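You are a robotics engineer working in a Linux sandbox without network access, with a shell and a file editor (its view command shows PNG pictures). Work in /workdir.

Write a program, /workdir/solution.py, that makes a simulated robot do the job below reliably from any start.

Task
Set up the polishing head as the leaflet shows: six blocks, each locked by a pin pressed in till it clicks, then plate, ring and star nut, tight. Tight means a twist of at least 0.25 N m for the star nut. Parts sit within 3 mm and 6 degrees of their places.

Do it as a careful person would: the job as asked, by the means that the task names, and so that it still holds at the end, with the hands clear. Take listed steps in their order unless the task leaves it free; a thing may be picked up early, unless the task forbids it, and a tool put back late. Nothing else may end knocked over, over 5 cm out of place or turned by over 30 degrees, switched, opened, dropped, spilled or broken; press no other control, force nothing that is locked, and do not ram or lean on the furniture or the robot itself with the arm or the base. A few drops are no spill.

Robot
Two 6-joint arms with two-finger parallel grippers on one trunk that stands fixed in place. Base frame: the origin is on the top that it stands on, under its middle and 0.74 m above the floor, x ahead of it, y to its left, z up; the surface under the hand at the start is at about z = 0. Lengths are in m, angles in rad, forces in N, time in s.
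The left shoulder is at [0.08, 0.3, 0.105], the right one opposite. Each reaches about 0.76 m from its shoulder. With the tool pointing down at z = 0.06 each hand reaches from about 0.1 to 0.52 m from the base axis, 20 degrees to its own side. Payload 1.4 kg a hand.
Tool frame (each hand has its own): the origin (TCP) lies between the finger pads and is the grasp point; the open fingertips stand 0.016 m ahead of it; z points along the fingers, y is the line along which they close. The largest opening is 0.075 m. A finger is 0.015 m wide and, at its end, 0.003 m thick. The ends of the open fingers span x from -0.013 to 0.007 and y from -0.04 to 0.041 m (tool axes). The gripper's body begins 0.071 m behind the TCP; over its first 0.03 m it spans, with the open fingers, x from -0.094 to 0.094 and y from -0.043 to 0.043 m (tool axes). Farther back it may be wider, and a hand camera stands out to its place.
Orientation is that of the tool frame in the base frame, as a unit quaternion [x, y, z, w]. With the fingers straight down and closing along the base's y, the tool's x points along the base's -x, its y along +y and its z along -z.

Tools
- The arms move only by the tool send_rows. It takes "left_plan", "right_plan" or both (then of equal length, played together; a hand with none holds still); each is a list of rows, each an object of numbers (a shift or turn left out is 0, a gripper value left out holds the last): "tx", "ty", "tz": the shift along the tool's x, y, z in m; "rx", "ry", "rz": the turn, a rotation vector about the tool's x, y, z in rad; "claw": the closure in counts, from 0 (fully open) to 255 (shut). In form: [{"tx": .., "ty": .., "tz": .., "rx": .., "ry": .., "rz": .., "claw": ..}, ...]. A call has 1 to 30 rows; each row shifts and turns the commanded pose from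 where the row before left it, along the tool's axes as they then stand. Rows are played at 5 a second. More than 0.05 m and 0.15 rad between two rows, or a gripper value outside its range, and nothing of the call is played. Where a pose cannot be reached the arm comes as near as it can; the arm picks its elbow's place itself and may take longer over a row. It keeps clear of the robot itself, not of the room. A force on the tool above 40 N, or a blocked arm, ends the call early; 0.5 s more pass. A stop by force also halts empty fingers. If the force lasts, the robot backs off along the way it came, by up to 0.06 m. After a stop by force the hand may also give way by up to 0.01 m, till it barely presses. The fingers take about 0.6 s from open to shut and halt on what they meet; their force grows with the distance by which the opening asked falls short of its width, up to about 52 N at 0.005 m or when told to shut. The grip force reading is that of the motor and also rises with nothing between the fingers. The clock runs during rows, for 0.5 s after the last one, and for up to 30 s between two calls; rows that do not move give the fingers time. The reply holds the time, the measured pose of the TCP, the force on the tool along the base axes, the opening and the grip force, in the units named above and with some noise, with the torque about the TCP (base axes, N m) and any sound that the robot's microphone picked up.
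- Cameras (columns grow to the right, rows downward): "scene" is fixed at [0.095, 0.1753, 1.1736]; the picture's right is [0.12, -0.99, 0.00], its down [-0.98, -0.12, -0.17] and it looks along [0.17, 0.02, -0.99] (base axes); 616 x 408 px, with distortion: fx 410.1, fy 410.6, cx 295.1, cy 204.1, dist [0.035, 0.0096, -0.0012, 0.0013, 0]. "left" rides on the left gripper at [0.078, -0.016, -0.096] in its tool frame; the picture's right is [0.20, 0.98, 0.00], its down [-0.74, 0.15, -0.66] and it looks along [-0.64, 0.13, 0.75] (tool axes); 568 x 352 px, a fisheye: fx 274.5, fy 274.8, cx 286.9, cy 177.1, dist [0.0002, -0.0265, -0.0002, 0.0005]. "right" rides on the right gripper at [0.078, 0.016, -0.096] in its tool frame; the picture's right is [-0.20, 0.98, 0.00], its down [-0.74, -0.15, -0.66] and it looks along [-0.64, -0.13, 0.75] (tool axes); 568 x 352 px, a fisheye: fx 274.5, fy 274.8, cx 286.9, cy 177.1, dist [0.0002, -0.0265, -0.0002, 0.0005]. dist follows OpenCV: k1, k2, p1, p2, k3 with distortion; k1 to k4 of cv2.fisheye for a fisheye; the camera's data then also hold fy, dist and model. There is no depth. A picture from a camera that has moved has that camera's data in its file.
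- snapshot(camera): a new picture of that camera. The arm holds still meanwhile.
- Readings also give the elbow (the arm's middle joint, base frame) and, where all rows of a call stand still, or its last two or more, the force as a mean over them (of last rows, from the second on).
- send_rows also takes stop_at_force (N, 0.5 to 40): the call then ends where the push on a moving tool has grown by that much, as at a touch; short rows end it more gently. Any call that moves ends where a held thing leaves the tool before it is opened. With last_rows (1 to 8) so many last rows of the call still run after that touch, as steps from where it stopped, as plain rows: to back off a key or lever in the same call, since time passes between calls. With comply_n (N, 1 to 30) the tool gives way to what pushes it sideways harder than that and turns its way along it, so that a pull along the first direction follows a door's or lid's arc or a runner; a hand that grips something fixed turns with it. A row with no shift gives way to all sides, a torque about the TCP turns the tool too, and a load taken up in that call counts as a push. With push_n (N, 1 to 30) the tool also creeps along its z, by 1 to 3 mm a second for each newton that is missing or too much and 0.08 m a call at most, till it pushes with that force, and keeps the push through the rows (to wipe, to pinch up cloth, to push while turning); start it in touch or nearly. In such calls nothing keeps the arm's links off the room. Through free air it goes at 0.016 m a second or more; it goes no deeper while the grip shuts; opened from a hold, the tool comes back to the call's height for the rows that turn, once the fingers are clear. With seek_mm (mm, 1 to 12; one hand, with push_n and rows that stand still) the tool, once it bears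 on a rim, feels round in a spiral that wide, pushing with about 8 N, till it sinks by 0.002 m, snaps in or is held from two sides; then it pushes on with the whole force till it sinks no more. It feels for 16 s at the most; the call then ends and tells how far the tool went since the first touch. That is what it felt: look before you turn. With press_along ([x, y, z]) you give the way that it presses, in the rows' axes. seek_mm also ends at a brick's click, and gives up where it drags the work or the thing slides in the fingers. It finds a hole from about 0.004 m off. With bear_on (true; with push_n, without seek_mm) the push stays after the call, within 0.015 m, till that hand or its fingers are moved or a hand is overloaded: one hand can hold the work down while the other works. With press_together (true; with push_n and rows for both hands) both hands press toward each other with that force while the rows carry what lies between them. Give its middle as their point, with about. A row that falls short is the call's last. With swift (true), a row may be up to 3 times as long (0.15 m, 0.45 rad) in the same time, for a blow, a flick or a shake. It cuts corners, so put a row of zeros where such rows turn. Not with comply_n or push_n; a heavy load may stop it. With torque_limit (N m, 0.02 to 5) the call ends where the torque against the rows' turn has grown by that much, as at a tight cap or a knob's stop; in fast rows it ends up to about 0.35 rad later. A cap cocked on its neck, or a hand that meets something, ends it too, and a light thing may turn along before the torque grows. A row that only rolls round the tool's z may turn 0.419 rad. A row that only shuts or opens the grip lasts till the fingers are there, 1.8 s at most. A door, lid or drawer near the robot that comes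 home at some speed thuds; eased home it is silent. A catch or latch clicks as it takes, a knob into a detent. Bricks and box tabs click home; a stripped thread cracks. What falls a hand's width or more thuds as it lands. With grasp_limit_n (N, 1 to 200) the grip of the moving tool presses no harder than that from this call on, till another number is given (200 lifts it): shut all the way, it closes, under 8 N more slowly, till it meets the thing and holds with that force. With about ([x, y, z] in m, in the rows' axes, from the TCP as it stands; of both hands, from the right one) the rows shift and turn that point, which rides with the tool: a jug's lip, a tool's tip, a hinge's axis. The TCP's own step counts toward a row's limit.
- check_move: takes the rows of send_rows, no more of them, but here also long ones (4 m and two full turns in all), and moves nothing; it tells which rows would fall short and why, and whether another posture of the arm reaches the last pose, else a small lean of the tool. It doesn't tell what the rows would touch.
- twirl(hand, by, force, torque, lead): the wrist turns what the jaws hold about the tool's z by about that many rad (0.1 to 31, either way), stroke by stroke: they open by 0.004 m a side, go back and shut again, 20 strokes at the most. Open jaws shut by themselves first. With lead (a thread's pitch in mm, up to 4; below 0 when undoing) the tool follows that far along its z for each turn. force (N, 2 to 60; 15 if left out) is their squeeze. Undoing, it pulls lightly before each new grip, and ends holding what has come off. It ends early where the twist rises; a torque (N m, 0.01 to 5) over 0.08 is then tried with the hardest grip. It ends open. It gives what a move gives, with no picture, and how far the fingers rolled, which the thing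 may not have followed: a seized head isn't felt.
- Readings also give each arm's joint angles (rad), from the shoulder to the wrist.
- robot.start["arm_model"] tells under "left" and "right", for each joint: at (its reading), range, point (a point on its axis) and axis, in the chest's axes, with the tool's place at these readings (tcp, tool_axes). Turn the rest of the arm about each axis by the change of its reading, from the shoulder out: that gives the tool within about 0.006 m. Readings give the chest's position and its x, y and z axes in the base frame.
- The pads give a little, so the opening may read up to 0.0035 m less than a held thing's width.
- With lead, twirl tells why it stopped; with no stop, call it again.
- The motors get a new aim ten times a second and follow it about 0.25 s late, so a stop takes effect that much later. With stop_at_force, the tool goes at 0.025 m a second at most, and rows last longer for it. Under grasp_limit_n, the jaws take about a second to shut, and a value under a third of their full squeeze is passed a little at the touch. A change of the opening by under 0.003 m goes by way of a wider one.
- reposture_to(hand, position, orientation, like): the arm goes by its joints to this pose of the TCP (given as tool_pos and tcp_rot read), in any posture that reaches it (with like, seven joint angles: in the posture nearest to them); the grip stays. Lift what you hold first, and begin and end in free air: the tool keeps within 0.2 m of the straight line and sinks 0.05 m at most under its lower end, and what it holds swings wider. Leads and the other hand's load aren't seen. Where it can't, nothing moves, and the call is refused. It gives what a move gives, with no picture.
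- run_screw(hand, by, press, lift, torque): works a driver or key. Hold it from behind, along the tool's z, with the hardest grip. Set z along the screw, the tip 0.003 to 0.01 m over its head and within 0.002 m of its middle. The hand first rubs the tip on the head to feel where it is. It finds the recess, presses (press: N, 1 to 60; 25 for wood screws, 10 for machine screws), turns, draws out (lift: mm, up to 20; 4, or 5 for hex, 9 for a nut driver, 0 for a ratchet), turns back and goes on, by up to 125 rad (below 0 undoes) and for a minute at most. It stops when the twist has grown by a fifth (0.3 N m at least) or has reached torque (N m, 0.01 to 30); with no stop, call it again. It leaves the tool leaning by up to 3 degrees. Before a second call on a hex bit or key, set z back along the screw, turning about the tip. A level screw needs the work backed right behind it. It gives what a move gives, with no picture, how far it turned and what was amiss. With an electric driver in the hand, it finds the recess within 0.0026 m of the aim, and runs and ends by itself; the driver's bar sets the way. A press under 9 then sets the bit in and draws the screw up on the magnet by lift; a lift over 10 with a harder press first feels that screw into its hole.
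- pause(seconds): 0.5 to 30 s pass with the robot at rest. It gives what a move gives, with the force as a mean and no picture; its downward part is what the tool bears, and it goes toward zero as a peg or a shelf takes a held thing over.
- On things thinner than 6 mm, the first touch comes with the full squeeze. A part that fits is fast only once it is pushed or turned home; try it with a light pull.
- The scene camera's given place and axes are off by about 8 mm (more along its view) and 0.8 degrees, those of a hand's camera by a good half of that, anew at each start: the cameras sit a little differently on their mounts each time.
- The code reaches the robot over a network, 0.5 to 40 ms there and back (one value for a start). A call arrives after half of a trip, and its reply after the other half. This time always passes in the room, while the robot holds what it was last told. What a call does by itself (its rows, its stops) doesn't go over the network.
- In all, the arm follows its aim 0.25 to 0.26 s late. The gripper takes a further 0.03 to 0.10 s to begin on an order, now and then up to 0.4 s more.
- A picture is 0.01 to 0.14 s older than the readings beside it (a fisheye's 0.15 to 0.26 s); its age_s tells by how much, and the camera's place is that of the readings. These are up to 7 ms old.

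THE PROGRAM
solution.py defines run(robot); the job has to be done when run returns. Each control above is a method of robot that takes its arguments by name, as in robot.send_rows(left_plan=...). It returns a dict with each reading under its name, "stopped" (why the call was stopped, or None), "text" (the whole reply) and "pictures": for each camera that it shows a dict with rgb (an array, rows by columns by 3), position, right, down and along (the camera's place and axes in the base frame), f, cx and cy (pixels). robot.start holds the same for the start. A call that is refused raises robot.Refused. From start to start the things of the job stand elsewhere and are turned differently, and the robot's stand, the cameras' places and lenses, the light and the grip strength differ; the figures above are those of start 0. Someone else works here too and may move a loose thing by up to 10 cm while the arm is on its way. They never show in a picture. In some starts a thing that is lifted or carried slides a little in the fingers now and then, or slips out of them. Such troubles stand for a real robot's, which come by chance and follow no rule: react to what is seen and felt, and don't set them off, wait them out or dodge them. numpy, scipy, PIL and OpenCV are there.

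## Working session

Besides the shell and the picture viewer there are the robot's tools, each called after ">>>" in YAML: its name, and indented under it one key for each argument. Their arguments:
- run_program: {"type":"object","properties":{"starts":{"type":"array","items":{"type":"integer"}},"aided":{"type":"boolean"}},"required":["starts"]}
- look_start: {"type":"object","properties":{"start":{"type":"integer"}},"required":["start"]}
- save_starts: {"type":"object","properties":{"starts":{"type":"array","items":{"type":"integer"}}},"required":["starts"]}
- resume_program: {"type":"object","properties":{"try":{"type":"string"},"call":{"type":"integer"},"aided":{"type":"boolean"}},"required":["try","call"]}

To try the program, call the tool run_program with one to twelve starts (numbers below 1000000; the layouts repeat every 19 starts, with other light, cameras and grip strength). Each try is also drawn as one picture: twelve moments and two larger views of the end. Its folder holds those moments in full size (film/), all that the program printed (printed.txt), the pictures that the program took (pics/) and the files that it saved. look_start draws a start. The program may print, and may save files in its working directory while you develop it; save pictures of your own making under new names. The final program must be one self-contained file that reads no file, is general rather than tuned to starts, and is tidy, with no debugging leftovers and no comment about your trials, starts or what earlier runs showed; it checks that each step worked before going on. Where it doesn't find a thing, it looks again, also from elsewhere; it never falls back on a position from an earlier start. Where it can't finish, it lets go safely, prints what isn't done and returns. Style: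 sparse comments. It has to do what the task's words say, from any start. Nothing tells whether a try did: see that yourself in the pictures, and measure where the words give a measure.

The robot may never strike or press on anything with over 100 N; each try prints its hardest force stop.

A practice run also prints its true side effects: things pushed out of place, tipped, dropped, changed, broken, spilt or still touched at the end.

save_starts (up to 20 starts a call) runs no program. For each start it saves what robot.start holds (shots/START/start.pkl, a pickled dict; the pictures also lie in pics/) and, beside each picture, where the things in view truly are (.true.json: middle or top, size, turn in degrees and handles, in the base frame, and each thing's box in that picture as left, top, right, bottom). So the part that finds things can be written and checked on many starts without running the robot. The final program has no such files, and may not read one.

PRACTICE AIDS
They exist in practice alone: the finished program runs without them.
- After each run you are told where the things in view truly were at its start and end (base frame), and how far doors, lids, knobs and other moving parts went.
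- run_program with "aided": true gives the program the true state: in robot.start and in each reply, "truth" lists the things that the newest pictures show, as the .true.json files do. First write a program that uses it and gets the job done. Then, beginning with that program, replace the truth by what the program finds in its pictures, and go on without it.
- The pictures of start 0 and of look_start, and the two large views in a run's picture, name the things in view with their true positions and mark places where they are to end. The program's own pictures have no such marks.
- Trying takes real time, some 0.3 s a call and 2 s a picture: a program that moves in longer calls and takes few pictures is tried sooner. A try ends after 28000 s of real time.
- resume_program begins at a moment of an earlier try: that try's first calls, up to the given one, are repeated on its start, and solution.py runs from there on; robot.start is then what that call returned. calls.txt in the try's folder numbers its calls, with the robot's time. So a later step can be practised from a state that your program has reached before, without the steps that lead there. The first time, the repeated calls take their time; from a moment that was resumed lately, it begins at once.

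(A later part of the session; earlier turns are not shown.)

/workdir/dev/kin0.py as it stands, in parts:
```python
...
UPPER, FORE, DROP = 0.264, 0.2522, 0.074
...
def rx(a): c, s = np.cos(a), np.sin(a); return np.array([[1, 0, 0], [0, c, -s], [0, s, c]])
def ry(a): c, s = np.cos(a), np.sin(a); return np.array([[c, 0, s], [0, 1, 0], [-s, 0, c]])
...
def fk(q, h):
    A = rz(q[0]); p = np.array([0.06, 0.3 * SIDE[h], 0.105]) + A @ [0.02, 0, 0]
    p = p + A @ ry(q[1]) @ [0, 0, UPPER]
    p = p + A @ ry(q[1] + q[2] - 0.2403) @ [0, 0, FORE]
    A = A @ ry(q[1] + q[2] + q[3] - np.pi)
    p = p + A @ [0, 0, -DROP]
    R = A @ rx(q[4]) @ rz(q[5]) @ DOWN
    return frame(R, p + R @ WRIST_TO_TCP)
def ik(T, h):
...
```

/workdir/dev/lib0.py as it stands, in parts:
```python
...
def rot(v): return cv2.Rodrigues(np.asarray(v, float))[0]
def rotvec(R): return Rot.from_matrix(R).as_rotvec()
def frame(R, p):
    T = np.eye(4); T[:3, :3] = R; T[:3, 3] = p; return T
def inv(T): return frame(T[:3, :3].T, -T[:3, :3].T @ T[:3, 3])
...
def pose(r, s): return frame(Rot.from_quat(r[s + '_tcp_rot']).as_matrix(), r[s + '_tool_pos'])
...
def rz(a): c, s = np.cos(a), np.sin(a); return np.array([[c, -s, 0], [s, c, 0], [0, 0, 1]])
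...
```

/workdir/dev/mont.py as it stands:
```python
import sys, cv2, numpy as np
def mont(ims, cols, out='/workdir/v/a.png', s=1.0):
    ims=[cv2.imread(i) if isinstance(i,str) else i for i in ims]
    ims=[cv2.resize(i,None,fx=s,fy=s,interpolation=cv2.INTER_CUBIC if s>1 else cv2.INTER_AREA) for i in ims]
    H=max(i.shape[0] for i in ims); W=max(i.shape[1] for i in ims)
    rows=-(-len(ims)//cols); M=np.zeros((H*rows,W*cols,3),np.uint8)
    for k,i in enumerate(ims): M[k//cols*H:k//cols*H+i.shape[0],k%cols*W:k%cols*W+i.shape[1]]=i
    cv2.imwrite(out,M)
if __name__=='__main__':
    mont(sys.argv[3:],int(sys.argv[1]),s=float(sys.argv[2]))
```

View /workdir/v/a.png

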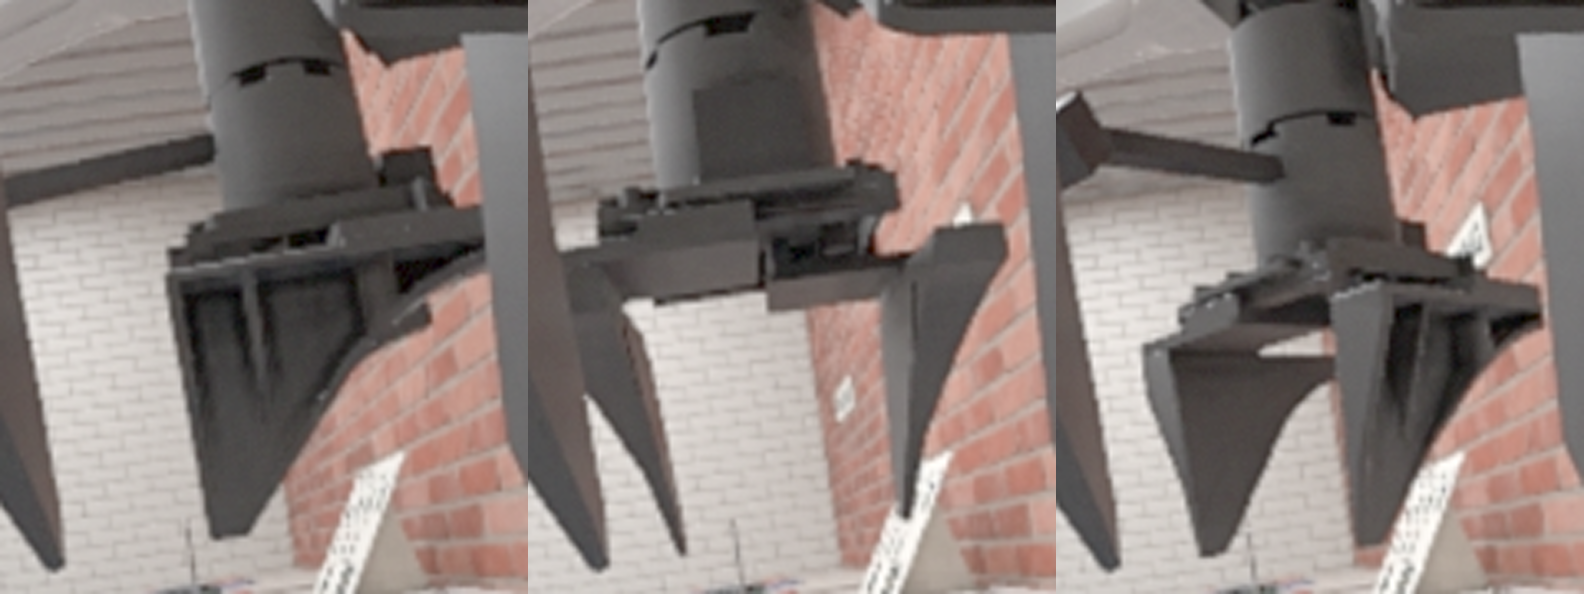

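```bash
cd /workdir; cat > dev/vis0.py <<'EOF'
class View:
    def __init__(s, p):
        s.rgb = p['rgb'].astype(np.float32); s.h, s.w = s.rgb.shape[:2]
        U, _, V = np.linalg.svd(np.c_[p['right'], p['down'], p['along']])
        s.given = frame(U @ V, p['position']); s.f = np.array([p['f'], p['fy']]); s.c = np.array([p['cx'], p['cy']])
        s.k = np.asarray(p['dist'], float); s.fisheye = p['model'] == 'fisheye'
    def project(s, X):
        k = s.k
        if s.fisheye:
            r = np.hypot(X[:, 0], X[:, 1]) + 1e-12; t = np.arctan2(r, X[:, 2]); u = t * t
            return X[:, :2] * (t * (1 + u * (k[0] + u * (k[1] + u * (k[2] + u * k[3])))) / r)[:, None] * s.f + s.c
        x, y = (X[:, :2] / np.maximum(X[:, 2:], 1e-3)).T; u = x * x + y * y; g = 1 + u * (k[0] + u * (k[1] + u * k[4]))
        return np.c_[x * g + 2 * k[2] * x * y + k[3] * (u + 2 * x * x), y * g + k[2] * (u + 2 * y * y) + 2 * k[3] * x * y] * s.f + s.c
    def rays(s, uv):
        uv = np.asarray(uv, float).reshape(-1, 2); m = (uv - s.c) / s.f; k = s.k
        if s.fisheye:
            d = np.linalg.norm(m, axis=1) + 1e-12; t = d.copy()
            for _ in range(8):
                u = t * t; t = d / (1 + u * (k[0] + u * (k[1] + u * (k[2] + u * k[3]))))
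            return np.c_[m * (np.sin(t) / d)[:, None], np.cos(t)]
        X = np.c_[m, np.ones(len(m))]
        for _ in range(6): X[:, :2] += (uv - s.project(X)) / s.f
        return X / np.linalg.norm(X, axis=1)[:, None]
def apply(T, X): return X @ T[:3, :3].T + T[:3, 3]
def sample(img, uv):
    sh = uv.shape[:-1]; m = uv.reshape(-1, sh[-1], 2).astype(np.float32)
    return cv2.remap(img, m[..., 0], m[..., 1], cv2.INTER_CUBIC, borderMode=cv2.BORDER_REPLICATE).reshape(sh + img.shape[2:])
def find_edges(img, uv, n, reach, step=0.5):
    s = np.arange(-reach - 1.5, reach + 1.51, step); t = np.c_[-n[:, 1], n[:, 0]]
    P = uv[:, None] + s[None, :, None] * n[:, None]
    p = sum(sample(img, P + k * t[:, None]) for k in (-1, 0, 1)) / 3
    g = p[:, :-3] - p[:, 3:]; s = (s[:-3] + s[3:]) / 2
    i = np.argmax((g * np.exp(-0.5 * (s / (reach + .5)) ** 2))[:, 1:-1], 1) + 1; k = np.arange(len(uv))
    i = np.clip(i + (g[k, i + 1] > g[k, i]) - 1 * (g[k, i - 1] > g[k, i]), 1, g.shape[1] - 2)
    a, b, c = g[k, i - 1], g[k, i], g[k, i + 1]
    ok = (b >= a) & (b >= c)
    return s[i] + step * 0.5 * (a - c) / np.minimum(a - 2 * b + c, -1e-6) * ok, b * ok
def twist(x): return frame(rot(x[3:]), x[:3])
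def untwist(T): return np.r_[T[:3, 3], rotvec(T[:3, :3])]
EOF
cat > dev/headba.py <<'EOF'
from lib0 import *
exec(open('/workdir/dev/vis0.py').read())
from mont import mont
G0 = dict(R=.143, rs=.132, zs=.010, ro=.009, rh=.0038, hub=.043, zh=.010, x1=.053, y1=.0205, x2=.119, y2=.027, w=.003, zr=.006)
def head_edges(g):
    X, Tn, D, K, FL = [], [], [], [], []
    def circ(c, r, n, sgn, k, far):
        a = np.arange(n) * 2 * np.pi / n; o = np.c_[np.cos(a), np.sin(a), 0 * a]
        X.append(c + r * o); Tn.append(np.c_[-o[:, 1], o[:, 0], 0 * a]); D.append(o * sgn); K.extend([k] * n); FL.append(o * far)
    circ(np.zeros(3), g['R'], 180, 1, 0, 1)
    circ(np.array([0, 0, g['zh']]), g['hub'], 60, -1, 1, 1)
    for i in range(6):
        A = rz(i * np.pi / 3)
        circ(A @ [g['rs'], 0, g['zs']], g['ro'], 20, -1, 2, 1)
        circ(A @ [g['rs'], 0, g['zs']], g['rh'], 10, 1, 3, 0)
        for sy in (-1, 1):
            a = np.array([g['x1'], sy * g['y1'], g['zr']]); b = np.array([g['x2'], sy * g['y2'], g['zr']])
            t = (b - a) / np.linalg.norm(b - a); o = np.cross([0, 0, 1], t)
            for sg in (-1, 1):
                u = np.linspace(.06, .94, 12)[:, None]
                X.append((a + (b - a) * u + o * sg * g['w'] / 2) @ A.T); Tn.append(np.tile(A @ t, (12, 1))); D.append(np.tile(A @ (-o * sg), (12, 1))); K.extend([4] * 12); FL.append(np.tile(A @ (o * sg), (12, 1)))
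            for e, sg in ((a, -1), (b, 1)):
                X.append([A @ e]); Tn.append([A @ o]); D.append([A @ (-t * sg)]); K.append(5); FL.append([A @ (t * sg)])
    return np.vstack(X), np.vstack(Tn), np.vstack(D), np.array(K), np.vstack(FL)
def gripper_mask(v):
    m = (v.rgb.max(2) < 88) & (v.rgb[..., 2] - v.rgb[..., 0] < 12)
    m = cv2.morphologyEx(m.astype(np.uint8), cv2.MORPH_OPEN, np.ones((5, 5)))
    n, lab = cv2.connectedComponents(m); keep = np.unique(np.r_[lab[-1], lab[:, 0], lab[:, -1]]); m = np.isin(lab, keep[keep > 0])
    return cv2.dilate(m.astype(np.uint8), np.ones((11, 11))) > 0
def measure(v, T, E, reach, kinds):
    X, Tn, D, K, FL = E; c = inv(T)[:3, 3]
    ok = np.isin(K, kinds) & (np.einsum('ij,ij->i', FL, c - X) <= 0.0)
    Y = apply(T, X); uv = v.project(Y)
    ok &= (uv[:, 0] > 3) & (uv[:, 0] < v.w - 4) & (uv[:, 1] > 3) & (uv[:, 1] < v.h - 4) & (Y[:, 2] > 0.02)
    i = np.flatnonzero(ok); i = i[~v.mask[uv[i, 1].astype(int), uv[i, 0].astype(int)]]
    uv = uv[i]; t = v.project(apply(T, X[i] + 1e-4 * Tn[i])) - uv; n = np.c_[-t[:, 1], t[:, 0]] / np.linalg.norm(t, axis=1)[:, None]
    n *= np.sign(np.einsum('ij,ij->i', n, v.project(apply(T, X[i] + 1e-4 * D[i])) - uv))[:, None]
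    d, s = find_edges(v.blue, uv, n, reach); d2, s2 = find_edges(v.dark, uv, n, min(reach, 3))
    h = K[i] == 3; d[h] = d2[h]; s[h] = s2[h]
    k = s > 8
    return i[k], uv[k] + d[k, None] * n[k], n[k]
def fit(v, T0, E, plan):
    T = T0
    for reach, kinds, sig in plan:
        i, p, n = measure(v, T, E, reach, kinds)
        for it in range(4):
            f = lambda T: np.einsum('ij,ij->i', v.project(apply(T, E[0][i])) - p, n)
            r = f(T); J = np.stack([(f(twist(e * 1e-6) @ T) - r) / 1e-6 for e in np.eye(6)], 1)
            w = 1 / (1 + (r / sig) ** 2) / sig ** 2 * 0.2
            W = np.diag(1 / np.array([.008] * 3 + [.06] * 3) ** 2)
            x = -np.linalg.solve(J.T @ (J * w[:, None]) + W, J.T @ (w * r) + W @ untwist(T @ inv(T0)))
            T = twist(x) @ T
    return T, (i, p, n), f(T)
def overlay(v, T, E, m, s=2):
    im = cv2.resize(v.rgb[..., ::-1].astype(np.uint8), None, fx=s, fy=s, interpolation=cv2.INTER_CUBIC)
    for u in v.project(apply(T, E[0][m[0]])): cv2.circle(im, tuple(((u + .5) * s - .5).round().astype(int).tolist()), 1, (0, 255, 0), -1)
    return im
def prep(p):
    v = View(p); v.blue = v.rgb[..., 2] - v.rgb[..., 0]; v.dark = -v.rgb.mean(2); v.mask = gripper_mask(v); return v
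PLAN = [(35, [0], 12), (25, [0, 1], 8), (15, [0, 1], 4), (12, [0, 1, 2, 4], 5), (8, [0, 1, 2, 4], 3), (5, [0, 1, 2, 4], 1.5), (3, range(6), 1), (2, range(6), .5)]
def load(run):
    L = pickle.load(open(f'/workdir/runs/{run}/log.pkl', 'rb')); out = []
    hd = [t for t in L[0][2]['truth'] if t['name'] == 'polishing head'][0]
    for n, k, r in L:
        if 'left_tool_pos' in r: last = r
        if n == 'snapshot' and k['camera'] != 'scene':
            v = prep(r['pictures'][k['camera']]); v.hand = k['camera']; v.r = last; out.append(v)
    return out, hd
if __name__ == '__main__':
    vs, hd = load('004_start10'); vs = vs[:38]
    E = head_edges(G0); H = frame(rz(np.radians(hd['yaw'])), [*hd['centre'][:2], .035])
    ims = []
    for v in vs[::7]:
        T0 = inv(v.given) @ H
        T, m, r = fit(v, T0, E, PLAN); x = untwist(T @ inv(T0)); print(x[:3] * 1000, np.degrees(x[3:]), len(r), np.median(abs(r)))
        ims.append(overlay(v, T, E, m, 1.5))
    mont(ims, 2)
EOF
cd dev; python3 headba.py
```

```text
[-3.8086  4.7329 -2.1873] [ 3.5388  1.3326 -4.0787] 338 0.5755812590275866
[-1.5553 -4.9887  0.7344] [-3.7824  0.8351 -2.6009] 287 0.3380748544971689
[-0.3083 -5.0415  0.8056] [-2.094  -0.2611 -5.0006] 327 0.41527111620818924
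[-0.3464 -1.6209  0.3507] [-1.2849 -0.6431 -4.4839] 278 0.4609421507456112
[-0.6725  1.921   8.5076] [-0.1845 -1.5404  2.501 ] 296 0.3364429649667049
[ 4.2755  6.273  12.8443] [ 1.0567 -2.6867  2.3285] 339 0.3874319513868313
```

View /workdir/v/a.png

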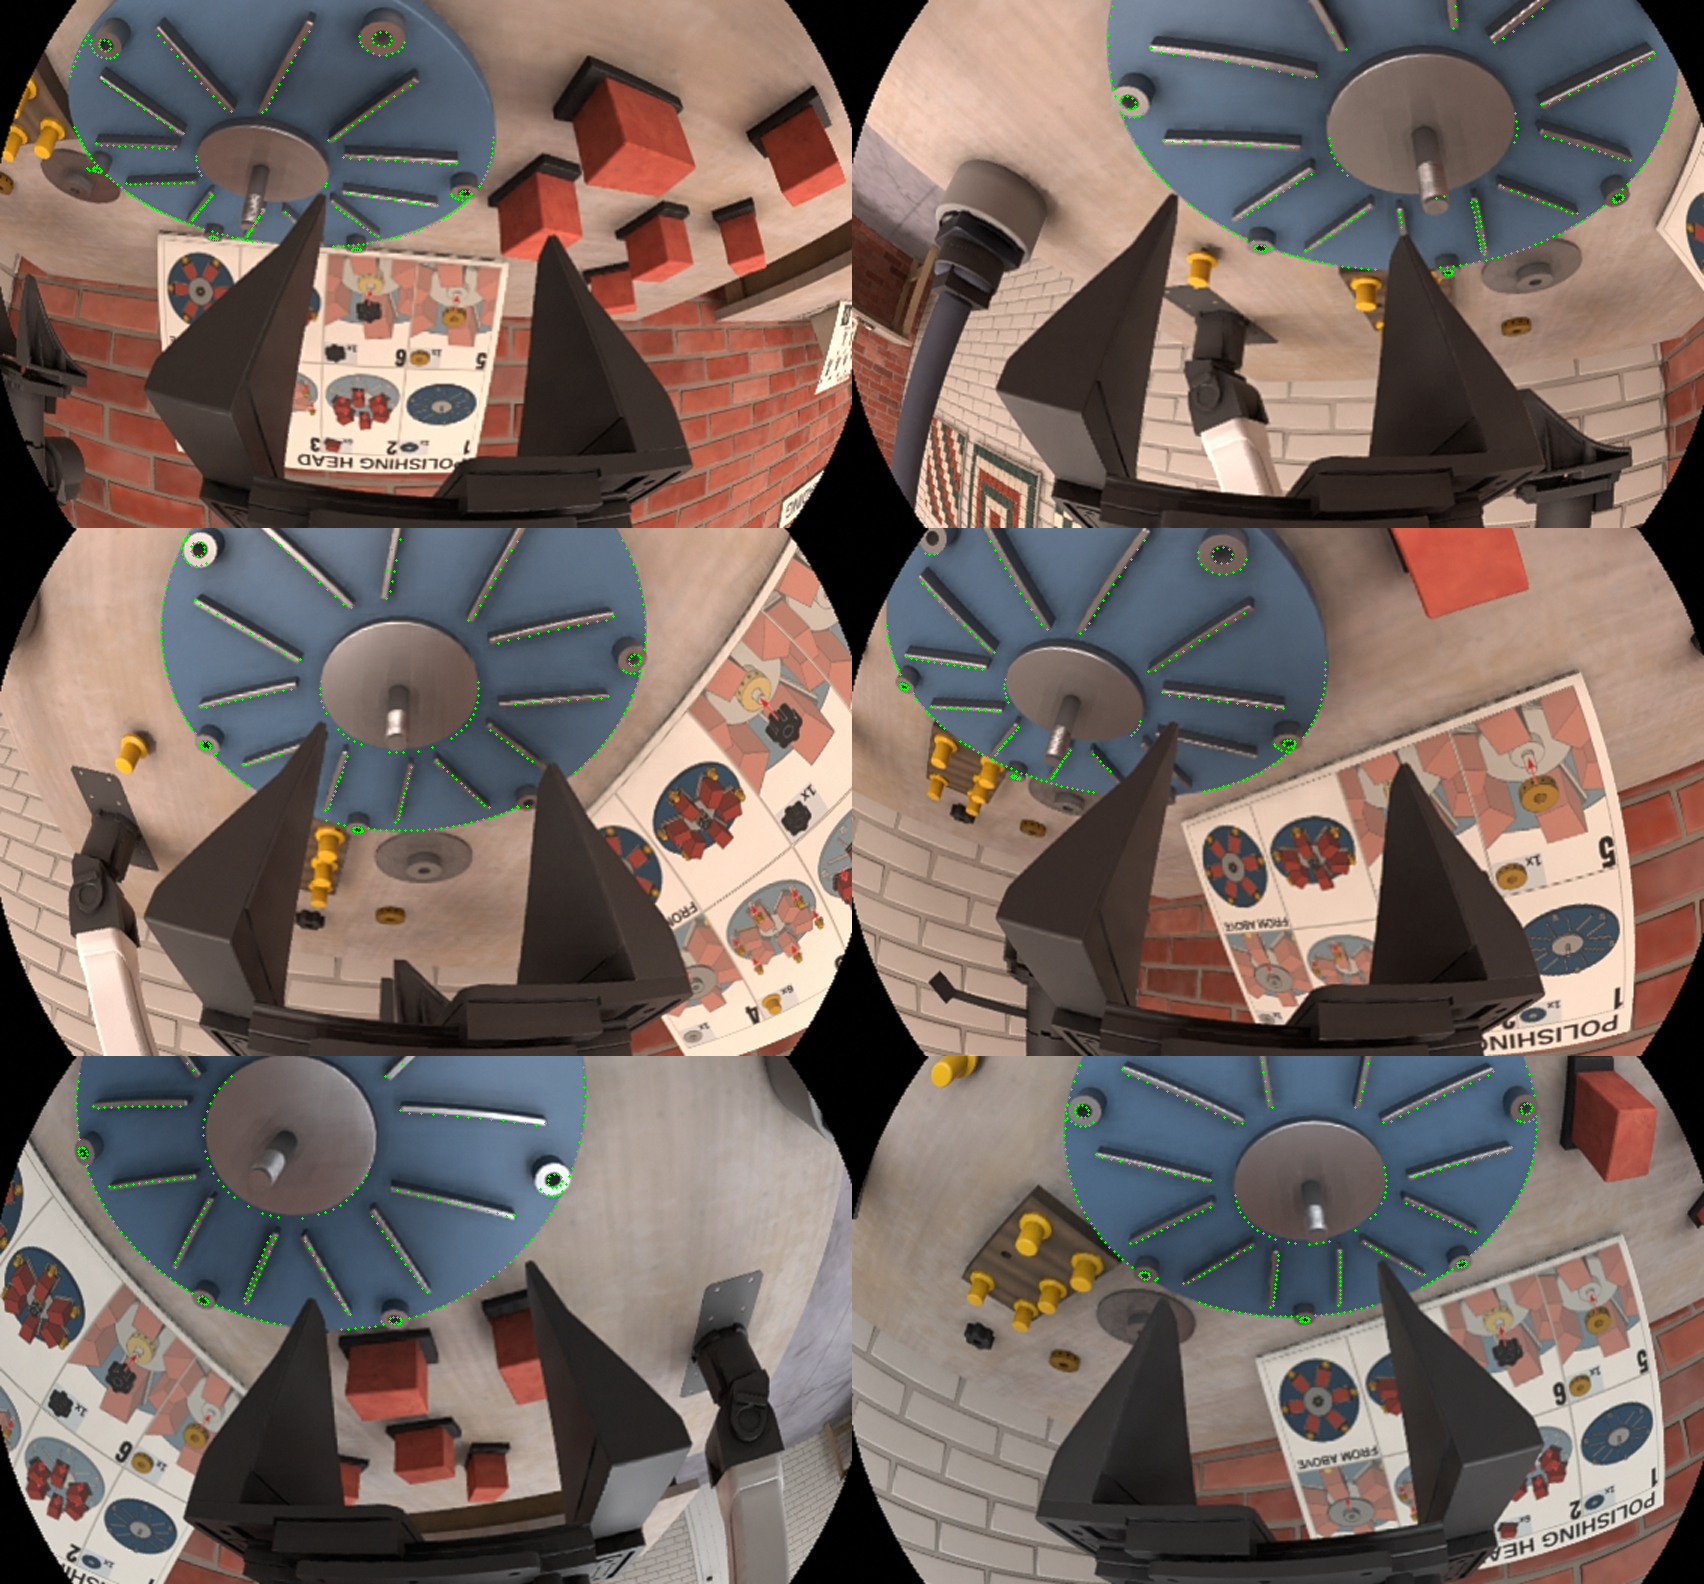

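```bash
cd /workdir/dev; cat > ba2.py <<'EOF'
from headba import *
from scipy.optimize import least_squares
from scipy.sparse import lil_matrix
vs, hd = load('004_start10'); vs = vs[:38]
H = frame(rz(np.radians(hd['yaw'])), [*hd['centre'][:2], .035])
g = dict(G0); E = head_edges(g)
Ts = [fit(v, inv(v.given) @ H, E, PLAN)[0] for v in vs]
names = [k for k in g if k != 'R']
for rnd in range(4):
    E = head_edges(g)
    M = [measure(v, T, E, 3 if rnd < 2 else 2, range(6)) for v, T in zip(vs, Ts)]
    for it in range(4):
        E = head_edges(g); Es = [head_edges({**g, k: g[k] + 1e-6})[0] for k in names]
        A = np.zeros((len(names),) * 2); b = np.zeros(len(names)); keep = []; R = []
        for v, T, (i, p, n) in zip(vs, Ts, M):
            f = lambda T, X=E[0]: np.einsum('ij,ij->i', v.project(apply(T, X[i])) - p, n)
            r = f(T); J = np.stack([(f(twist(e * 1e-6) @ T) - r) / 1e-6 for e in np.eye(6)], 1); Jg = np.stack([(f(T, X) - r) / 1e-6 for X in Es], 1)
            w = 1 / (1 + (r / .4) ** 2); Hi = np.linalg.inv(J.T @ (J * w[:, None])); B = Jg.T @ (J * w[:, None])
            A += Jg.T @ (Jg * w[:, None]) - B @ Hi @ B.T; b += Jg.T @ (w * r) - B @ Hi @ J.T @ (w * r); keep.append((Hi, B, J.T @ (w * r))); R.append(np.c_[r, E[3][i]])
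        x = -np.linalg.solve(A, b)
        for k, d in zip(names, x): g[k] += d
        Ts = [twist(-Hi @ (c + B.T @ x)) @ T for T, (Hi, B, c) in zip(Ts, keep)]
    R = np.vstack(R)
    print({k: round(float(v) * 1000, 2) for k, v in g.items()}, [round(np.median(abs(R[R[:, 1] == k, 0])), 2) for k in range(6)])
pickle.dump((g, Ts), open('headfit.pkl', 'wb'))
# kinematic error model
for hand in ('left', 'right'):
    I = [i for i, v in enumerate(vs) if v.hand == hand]
    Q = [ik(pose(vs[i].r, hand), hand) for i in I]
    mount = inv(pose(vs[I[0]].r, hand)) @ vs[I[0]].given
    def grav(q):
        A = rz(q[0]); p1 = np.zeros(3); p2 = p1 + ry(q[1]) @ [0, 0, UPPER]; p3 = p2 + ry(q[1] + q[2] - .2403) @ [0, 0, FORE]
        B = ry(q[1] + q[2] + q[3] - np.pi); p4 = p3 + B @ [0, 0, -DROP]; C = B @ rx(q[4]); p5 = p4 + C @ [0, 0, -.06]
        ms = [(1.4, p2 / 2), (1.0, (p2 + p3) / 2), (.45, p3), (.4, p4), (.7, p5)]
        t = lambda o, k: sum(m * 9.8 * (p[0] - o[0]) for m, p in ms[k:])
        return np.array([0, t(p1, 0), t(p2, 1), t(p3, 2), .7 * 9.8 * .06 * -np.sin(q[4]) , 0])
    def res(x, mode):
        out = []
        for i, q in zip(I, Q):
            dq = x[:6].copy()
            if mode >= 1: dq += x[16:22] * grav(q)
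            if mode >= 2: dq += x[22:28] * (q - np.mean(Q, 0))
            C = fk(q + dq, hand) @ mount @ twist(x[6:12]); Hh = frame(rz(x[15]), x[12:15]) 
            Hw = frame(Hh[:3, :3] @ H[:3, :3], H[:3, 3] + x[12:15])
            e = untwist(inv(C) @ Hw @ inv(Ts[i])); out.append(e / ([.0005] * 3 + [.002] * 3))
        return np.r_[np.concatenate(out), x[:6] / .05, x[6:9] / .004, x[9:12] / .008, x[12:16] / [.0005, .0005, .02, .005], x[16:22] / .03, x[22:] / .05]
    for mode in range(3):
        s = least_squares(res, np.zeros(28), args=(mode,)); x = s.x; r = s.fun[:6 * len(I)].reshape(-1, 6)
        print(hand, mode, 'rms mm/deg', (r.std(0) * ([.5] * 3 + [.115] * 3)).round(2), '\n  off', np.degrees(x[:6]).round(2), 'mount', (x[6:9] * 1e3).round(1), np.degrees(x[9:12]).round(2), 'head', (x[12:16] * 1e3).round(1), '\n  grav', np.degrees(x[16:22]).round(2), 'gain', x[22:].round(3))
        if mode == 1:
            for i, q in zip(I, Q):
                Hw = frame(rz(x[15]) @ H[:3, :3], H[:3, 3] + x[12:15]); P = Hw @ inv(Ts[i]) @ inv(mount @ twist(x[6:12]))
                print('   ', q.round(2), np.degrees(ik(P, hand) - q).round(2), np.round(vs[i].r[hand + '_ft_force']))
EOF
python3 ba2.py
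```

```text
{'R': 143.0, 'rs': 129.87, 'zs': 11.12, 'ro': 8.94, 'rh': 3.89, 'hub': 43.14, 'zh': 7.5, 'x1': 52.28, 'y1': 21.2, 'x2': 117.93, 'y2': 27.26, 'w': 3.56, 'zr': 8.63} [np.float64(0.11), np.float64(0.13), np.float64(0.14), np.float64(0.15), np.float64(0.1), np.float64(0.15)]
{'R': 143.0, 'rs': 129.81, 'zs': 11.18, 'ro': 8.97, 'rh': 3.95, 'hub': 43.3, 'zh': 7.37, 'x1': 52.25, 'y1': 21.2, 'x2': 117.92, 'y2': 27.24, 'w': 3.57, 'zr': 8.68} [np.float64(0.12), np.float64(0.1), np.float64(0.14), np.float64(0.15), np.float64(0.1), np.float64(0.13)]
{'R': 143.0, 'rs': 129.81, 'zs': 11.17, 'ro': 8.97, 'rh': 3.95, 'hub': 43.31, 'zh': 7.35, 'x1': 52.25, 'y1': 21.2, 'x2': 117.93, 'y2': 27.25, 'w': 3.57, 'zr': 8.67} [np.float64(0.11), np.float64(0.1), np.float64(0.14), np.float64(0.14), np.float64(0.1), np.float64(0.14)]
{'R': 143.0, 'rs': 129.81, 'zs': 11.17, 'ro': 8.97, 'rh': 3.95, 'hub': 43.31, 'zh': 7.35, 'x1': 52.25, 'y1': 21.2, 'x2': 117.92, 'y2': 27.24, 'w': 3.57, 'zr': 8.67} [np.float64(0.11), np.float64(0.11), np.float64(0.14), np.float64(0.15), np.float64(0.1), np.float64(0.14)]
left 0 rms mm/deg [0.87 0.86 0.65 0.23 0.29 0.21] 
  off [-1.32  0.74  0.24  0.    3.9  -2.25] mount [-1.8 -1.8  1.2] [-0.08  0.23  0.34] head [-1.6  2.1 -7.8 -7.1] 
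  grav [0. 0. 0. 0. 0. 0.] gain [0. 0. 0. 0. 0. 0.]
left 1 rms mm/deg [0.83 0.9  0.58 0.18 0.27 0.21] 
  off [-1.33  0.97 -0.5  -0.07  3.9  -2.24] mount [-1.8 -3.2  2.7] [-0.25  0.21  0.32] head [-1.4  1.9 -9.7 -7.2] 
  grav [-0.   -0.02  0.12  0.76  1.44  0.  ] gain [0. 0. 0. 0. 0. 0.]
    [-1.08 -0.04  1.84  1.16  0.41  1.1 ] [-1.23  0.86  0.31  0.04  3.55 -2.58] [ 2. -3.  2.]
    [-0.97  0.18  1.67  0.96  0.19  0.46] [-1.48  0.83  0.36  0.17  3.9  -2.03] [-3.  4. -2.]
    [-0.79 -0.03  1.83  1.11 -0.04 -0.2 ] [-1.52  0.68  0.33 -0.27  4.09 -1.86] [ 1. -3.  1.]
    [-0.59  0.6   0.88  1.45 -0.13 -0.56] [-1.57  0.75 -0.22  0.27  4.04 -2.  ] [-7.  4. -4.]
    [-0.77  0.13  1.66  0.89  0.03  0.07] [-1.22  0.91  0.07  0.53  3.68 -2.54] [ 4. -3.  2.]
    [-0.73 -0.12  1.87  0.93 -0.23 -0.44] [-1.52  0.67  0.36 -0.    4.04 -1.81] [ 2. -3.  2.]
    [-0.88  0.33  1.37  1.43 -0.09  1.58] [-1.17  0.79  0.02 -0.15  3.95 -2.47] [-4.  4. -2.]
    [-0.82  0.33  1.46  1.26 -0.44 -1.29] [-1.41  1.07 -0.05  0.14  4.23 -2.  ] [ 4. -4.  2.]
    [-0.96  0.32  1.41  1.38 -0.13 -1.43] [-1.09  0.96 -0.11 -0.09  3.72 -1.97] [-3.  4. -3.]
    [-0.95  0.24  1.46  1.39 -0.05 -0.54] [-1.46  0.88  0.24 -0.05  3.85 -2.61] [ 2. -5.  1.]
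    [-0.8   0.45  1.28  1.41 -0.07  1.45] [-1.52  0.84 -0.15 -0.04  4.03 -2.49] [-4.  3. -2.]
    [-1.17  0.65  0.79  1.42  0.33  0.9 ] [-1.33  0.34  1.29 -0.4   3.65 -1.8 ] [-3.  7. -4.]
    [-0.75  0.32  1.4   1.44 -0.12 -1.55] [-1.48  1.13 -0.33  0.16  4.02 -1.89] [ 4. -5.  2.]
    [-0.94  0.16  1.58  1.44  0.06 -1.18] [-1.09  0.97  0.12 -0.22  3.73 -2.52] [ 3. -4.  2.]
    [-0.81  0.46  1.18  1.32 -0.12 -0.6 ] [-1.48  0.89 -0.2   0.44  4.13 -2.63] [-5.  4. -2.]
    [-0.97  0.32  1.49  1.29  0.46  1.43] [-1.22  1.09  0.   -0.05  3.66 -2.54] [ 4. -5.  2.]
    [-0.92  0.66  0.86  1.37  0.05  0.21] [-1.53  0.62  0.4   0.05  4.06 -2.  ] [-5.  6. -4.]
    [-0.96  0.56  1.04  1.4  -0.23 -1.03] [-1.07  1.13 -0.15  0.29  4.26 -2.09] [ 5. -6.  2.]
    [-0.84  0.4   1.38  1.01 -0.23 -0.52] [-1.41  1.02  0.02  0.45  3.98 -2.81] [ 3. -4.  2.]
    [-0.85  0.6   1.04  1.39  0.08  0.74] [-1.12  1.07 -0.45  0.28  3.66 -2.57] [-5.  7. -4.]
    [-1.06  0.32  1.37  1.18  0.08  0.31] [-1.23  0.79  0.4   0.19  3.97 -2.04] [ 2. -4.  1.]
    [-0.54  0.15  1.7   0.88 -0.15 -0.31] [-1.53  0.78  0.02  0.42  4.11 -1.92] [ 3. -3.  3.]
    [-0.81  0.08  1.7   1.13  0.16  0.64] [-1.22  0.93  0.05  0.13  3.63 -2.43] [ 3. -2.  1.]
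    [-0.9   0.38  1.35  1.07 -0.12 -0.32] [-1.09  0.77  0.19  0.23  4.14 -2.  ] [-3.  5. -2.]
left 2 rms mm/deg [0.73 0.86 0.65 0.19 0.25 0.2 ] 
  off [-1.33  0.81 -0.12 -0.21  3.91 -2.2 ] mount [-1.8 -2.4  1.6] [-0.24  0.21  0.33] head [-0.9  1.3 -9.  -6.4] 
  grav [ 0.    0.04  0.01  1.04  0.38 -0.  ] gain [-0.013 -0.006  0.004  0.006 -0.009 -0.002]
right 0 rms mm/deg [0.41 0.73 0.78 0.24 0.24 0.14] 
  off [ 0.6   0.2  -1.14  1.17 -0.55  3.03] mount [ 3.1 -0.3 -9.7] [-0.09  0.42  0.13] head [ 0.1 -0.2  4.8  8.3] 
  grav [0. 0. 0. 0. 0. 0.] gain [0. 0. 0. 0. 0. 0.]
right 1 rms mm/deg [0.44 0.73 0.66 0.18 0.22 0.13] 
  off [ 0.6  -0.1  -0.5   1.17 -0.58  3.08] mount [ 3. -2. -8.] [-0.25  0.45  0.16] head [-0.2 -0.6  2.9  9.3] 
  grav [-0.    0.03 -0.12  0.9   2.3   0.  ] gain [0. 0. 0. 0. 0. 0.]
    [0.88 0.43 1.29 1.3  0.03 0.25] [ 0.63  0.37 -1.2   1.51 -0.65  2.99] [ 2.  3. -1.]
    [ 0.85  0.42  1.34  1.35 -0.03 -0.75] [ 0.71  0.2  -1.04  1.16 -0.39  3.25] [3. 4. 1.]
    [ 0.85 -0.26  2.01  1.02 -0.17 -0.43] [ 0.8   0.06 -1.21  1.63 -0.27  3.13] [1. 3. 2.]
    [ 0.54  0.45  1.25  1.39 -0.22 -1.4 ] [ 0.58 -0.01 -1.22  1.09 -0.17  3.46] [-6. -4. -3.]
    [0.99 0.55 1.08 1.39 0.04 0.38] [ 0.44  0.27 -1.04  1.3  -0.76  2.88] [-3. -5. -2.]
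    [0.67 0.39 1.27 1.12 0.28 0.62] [ 0.6   0.3  -1.44  1.69 -0.96  3.04] [5. 4. 3.]
    [0.6  0.12 1.66 1.4  0.16 1.85] [ 0.66  0.18 -1.46  1.3  -0.48  2.86] [3. 3. 1.]
    [ 0.89  0.22  1.53  1.45 -0.05  0.88] [ 0.41  0.01 -0.98  1.07 -0.42  3.17] [-2. -5. -3.]
    [ 0.95  0.44  1.32  1.4   0.08 -1.44] [ 0.38  0.13 -0.94  1.14 -0.72  3.19] [-2. -4. -1.]
    [ 0.76  0.21  1.55  1.02 -0.2  -0.49] [ 0.8   0.29 -1.34  1.6  -0.45  3.  ] [4. 5. 3.]
    [ 1.11  0.11  1.63  1.27 -0.4  -1.25] [ 0.54  0.28 -1.01  1.29 -0.29  3.17] [2. 4. 2.]
    [ 0.86  0.33  1.31  1.42 -0.26 -1.25] [ 0.79  0.02 -0.98  1.06 -0.6   3.03] [-4. -5. -4.]
    [ 0.72  0.    1.84  0.96 -0.1  -0.24] [ 0.72  0.05 -1.15  1.51 -0.61  3.02] [2. 4. 2.]
    [0.76 0.01 1.83 1.18 0.   0.07] [ 0.39 -0.12 -1.1   1.23 -0.65  2.95] [-3. -3. -3.]
right 2 rms mm/deg [0.4  0.82 0.46 0.18 0.17 0.14] 
  off [ 0.58 -0.99  0.54  0.62 -0.53  3.04] mount [ 3.1 -1.5 -8.7] [-0.25  0.44  0.15] head [ 0.1 -0.2  1.5  8.3] 
  grav [-0.    0.17 -0.25  1.13  0.29 -0.  ] gain [-0.01  -0.021  0.     0.004 -0.016 -0.002]
```

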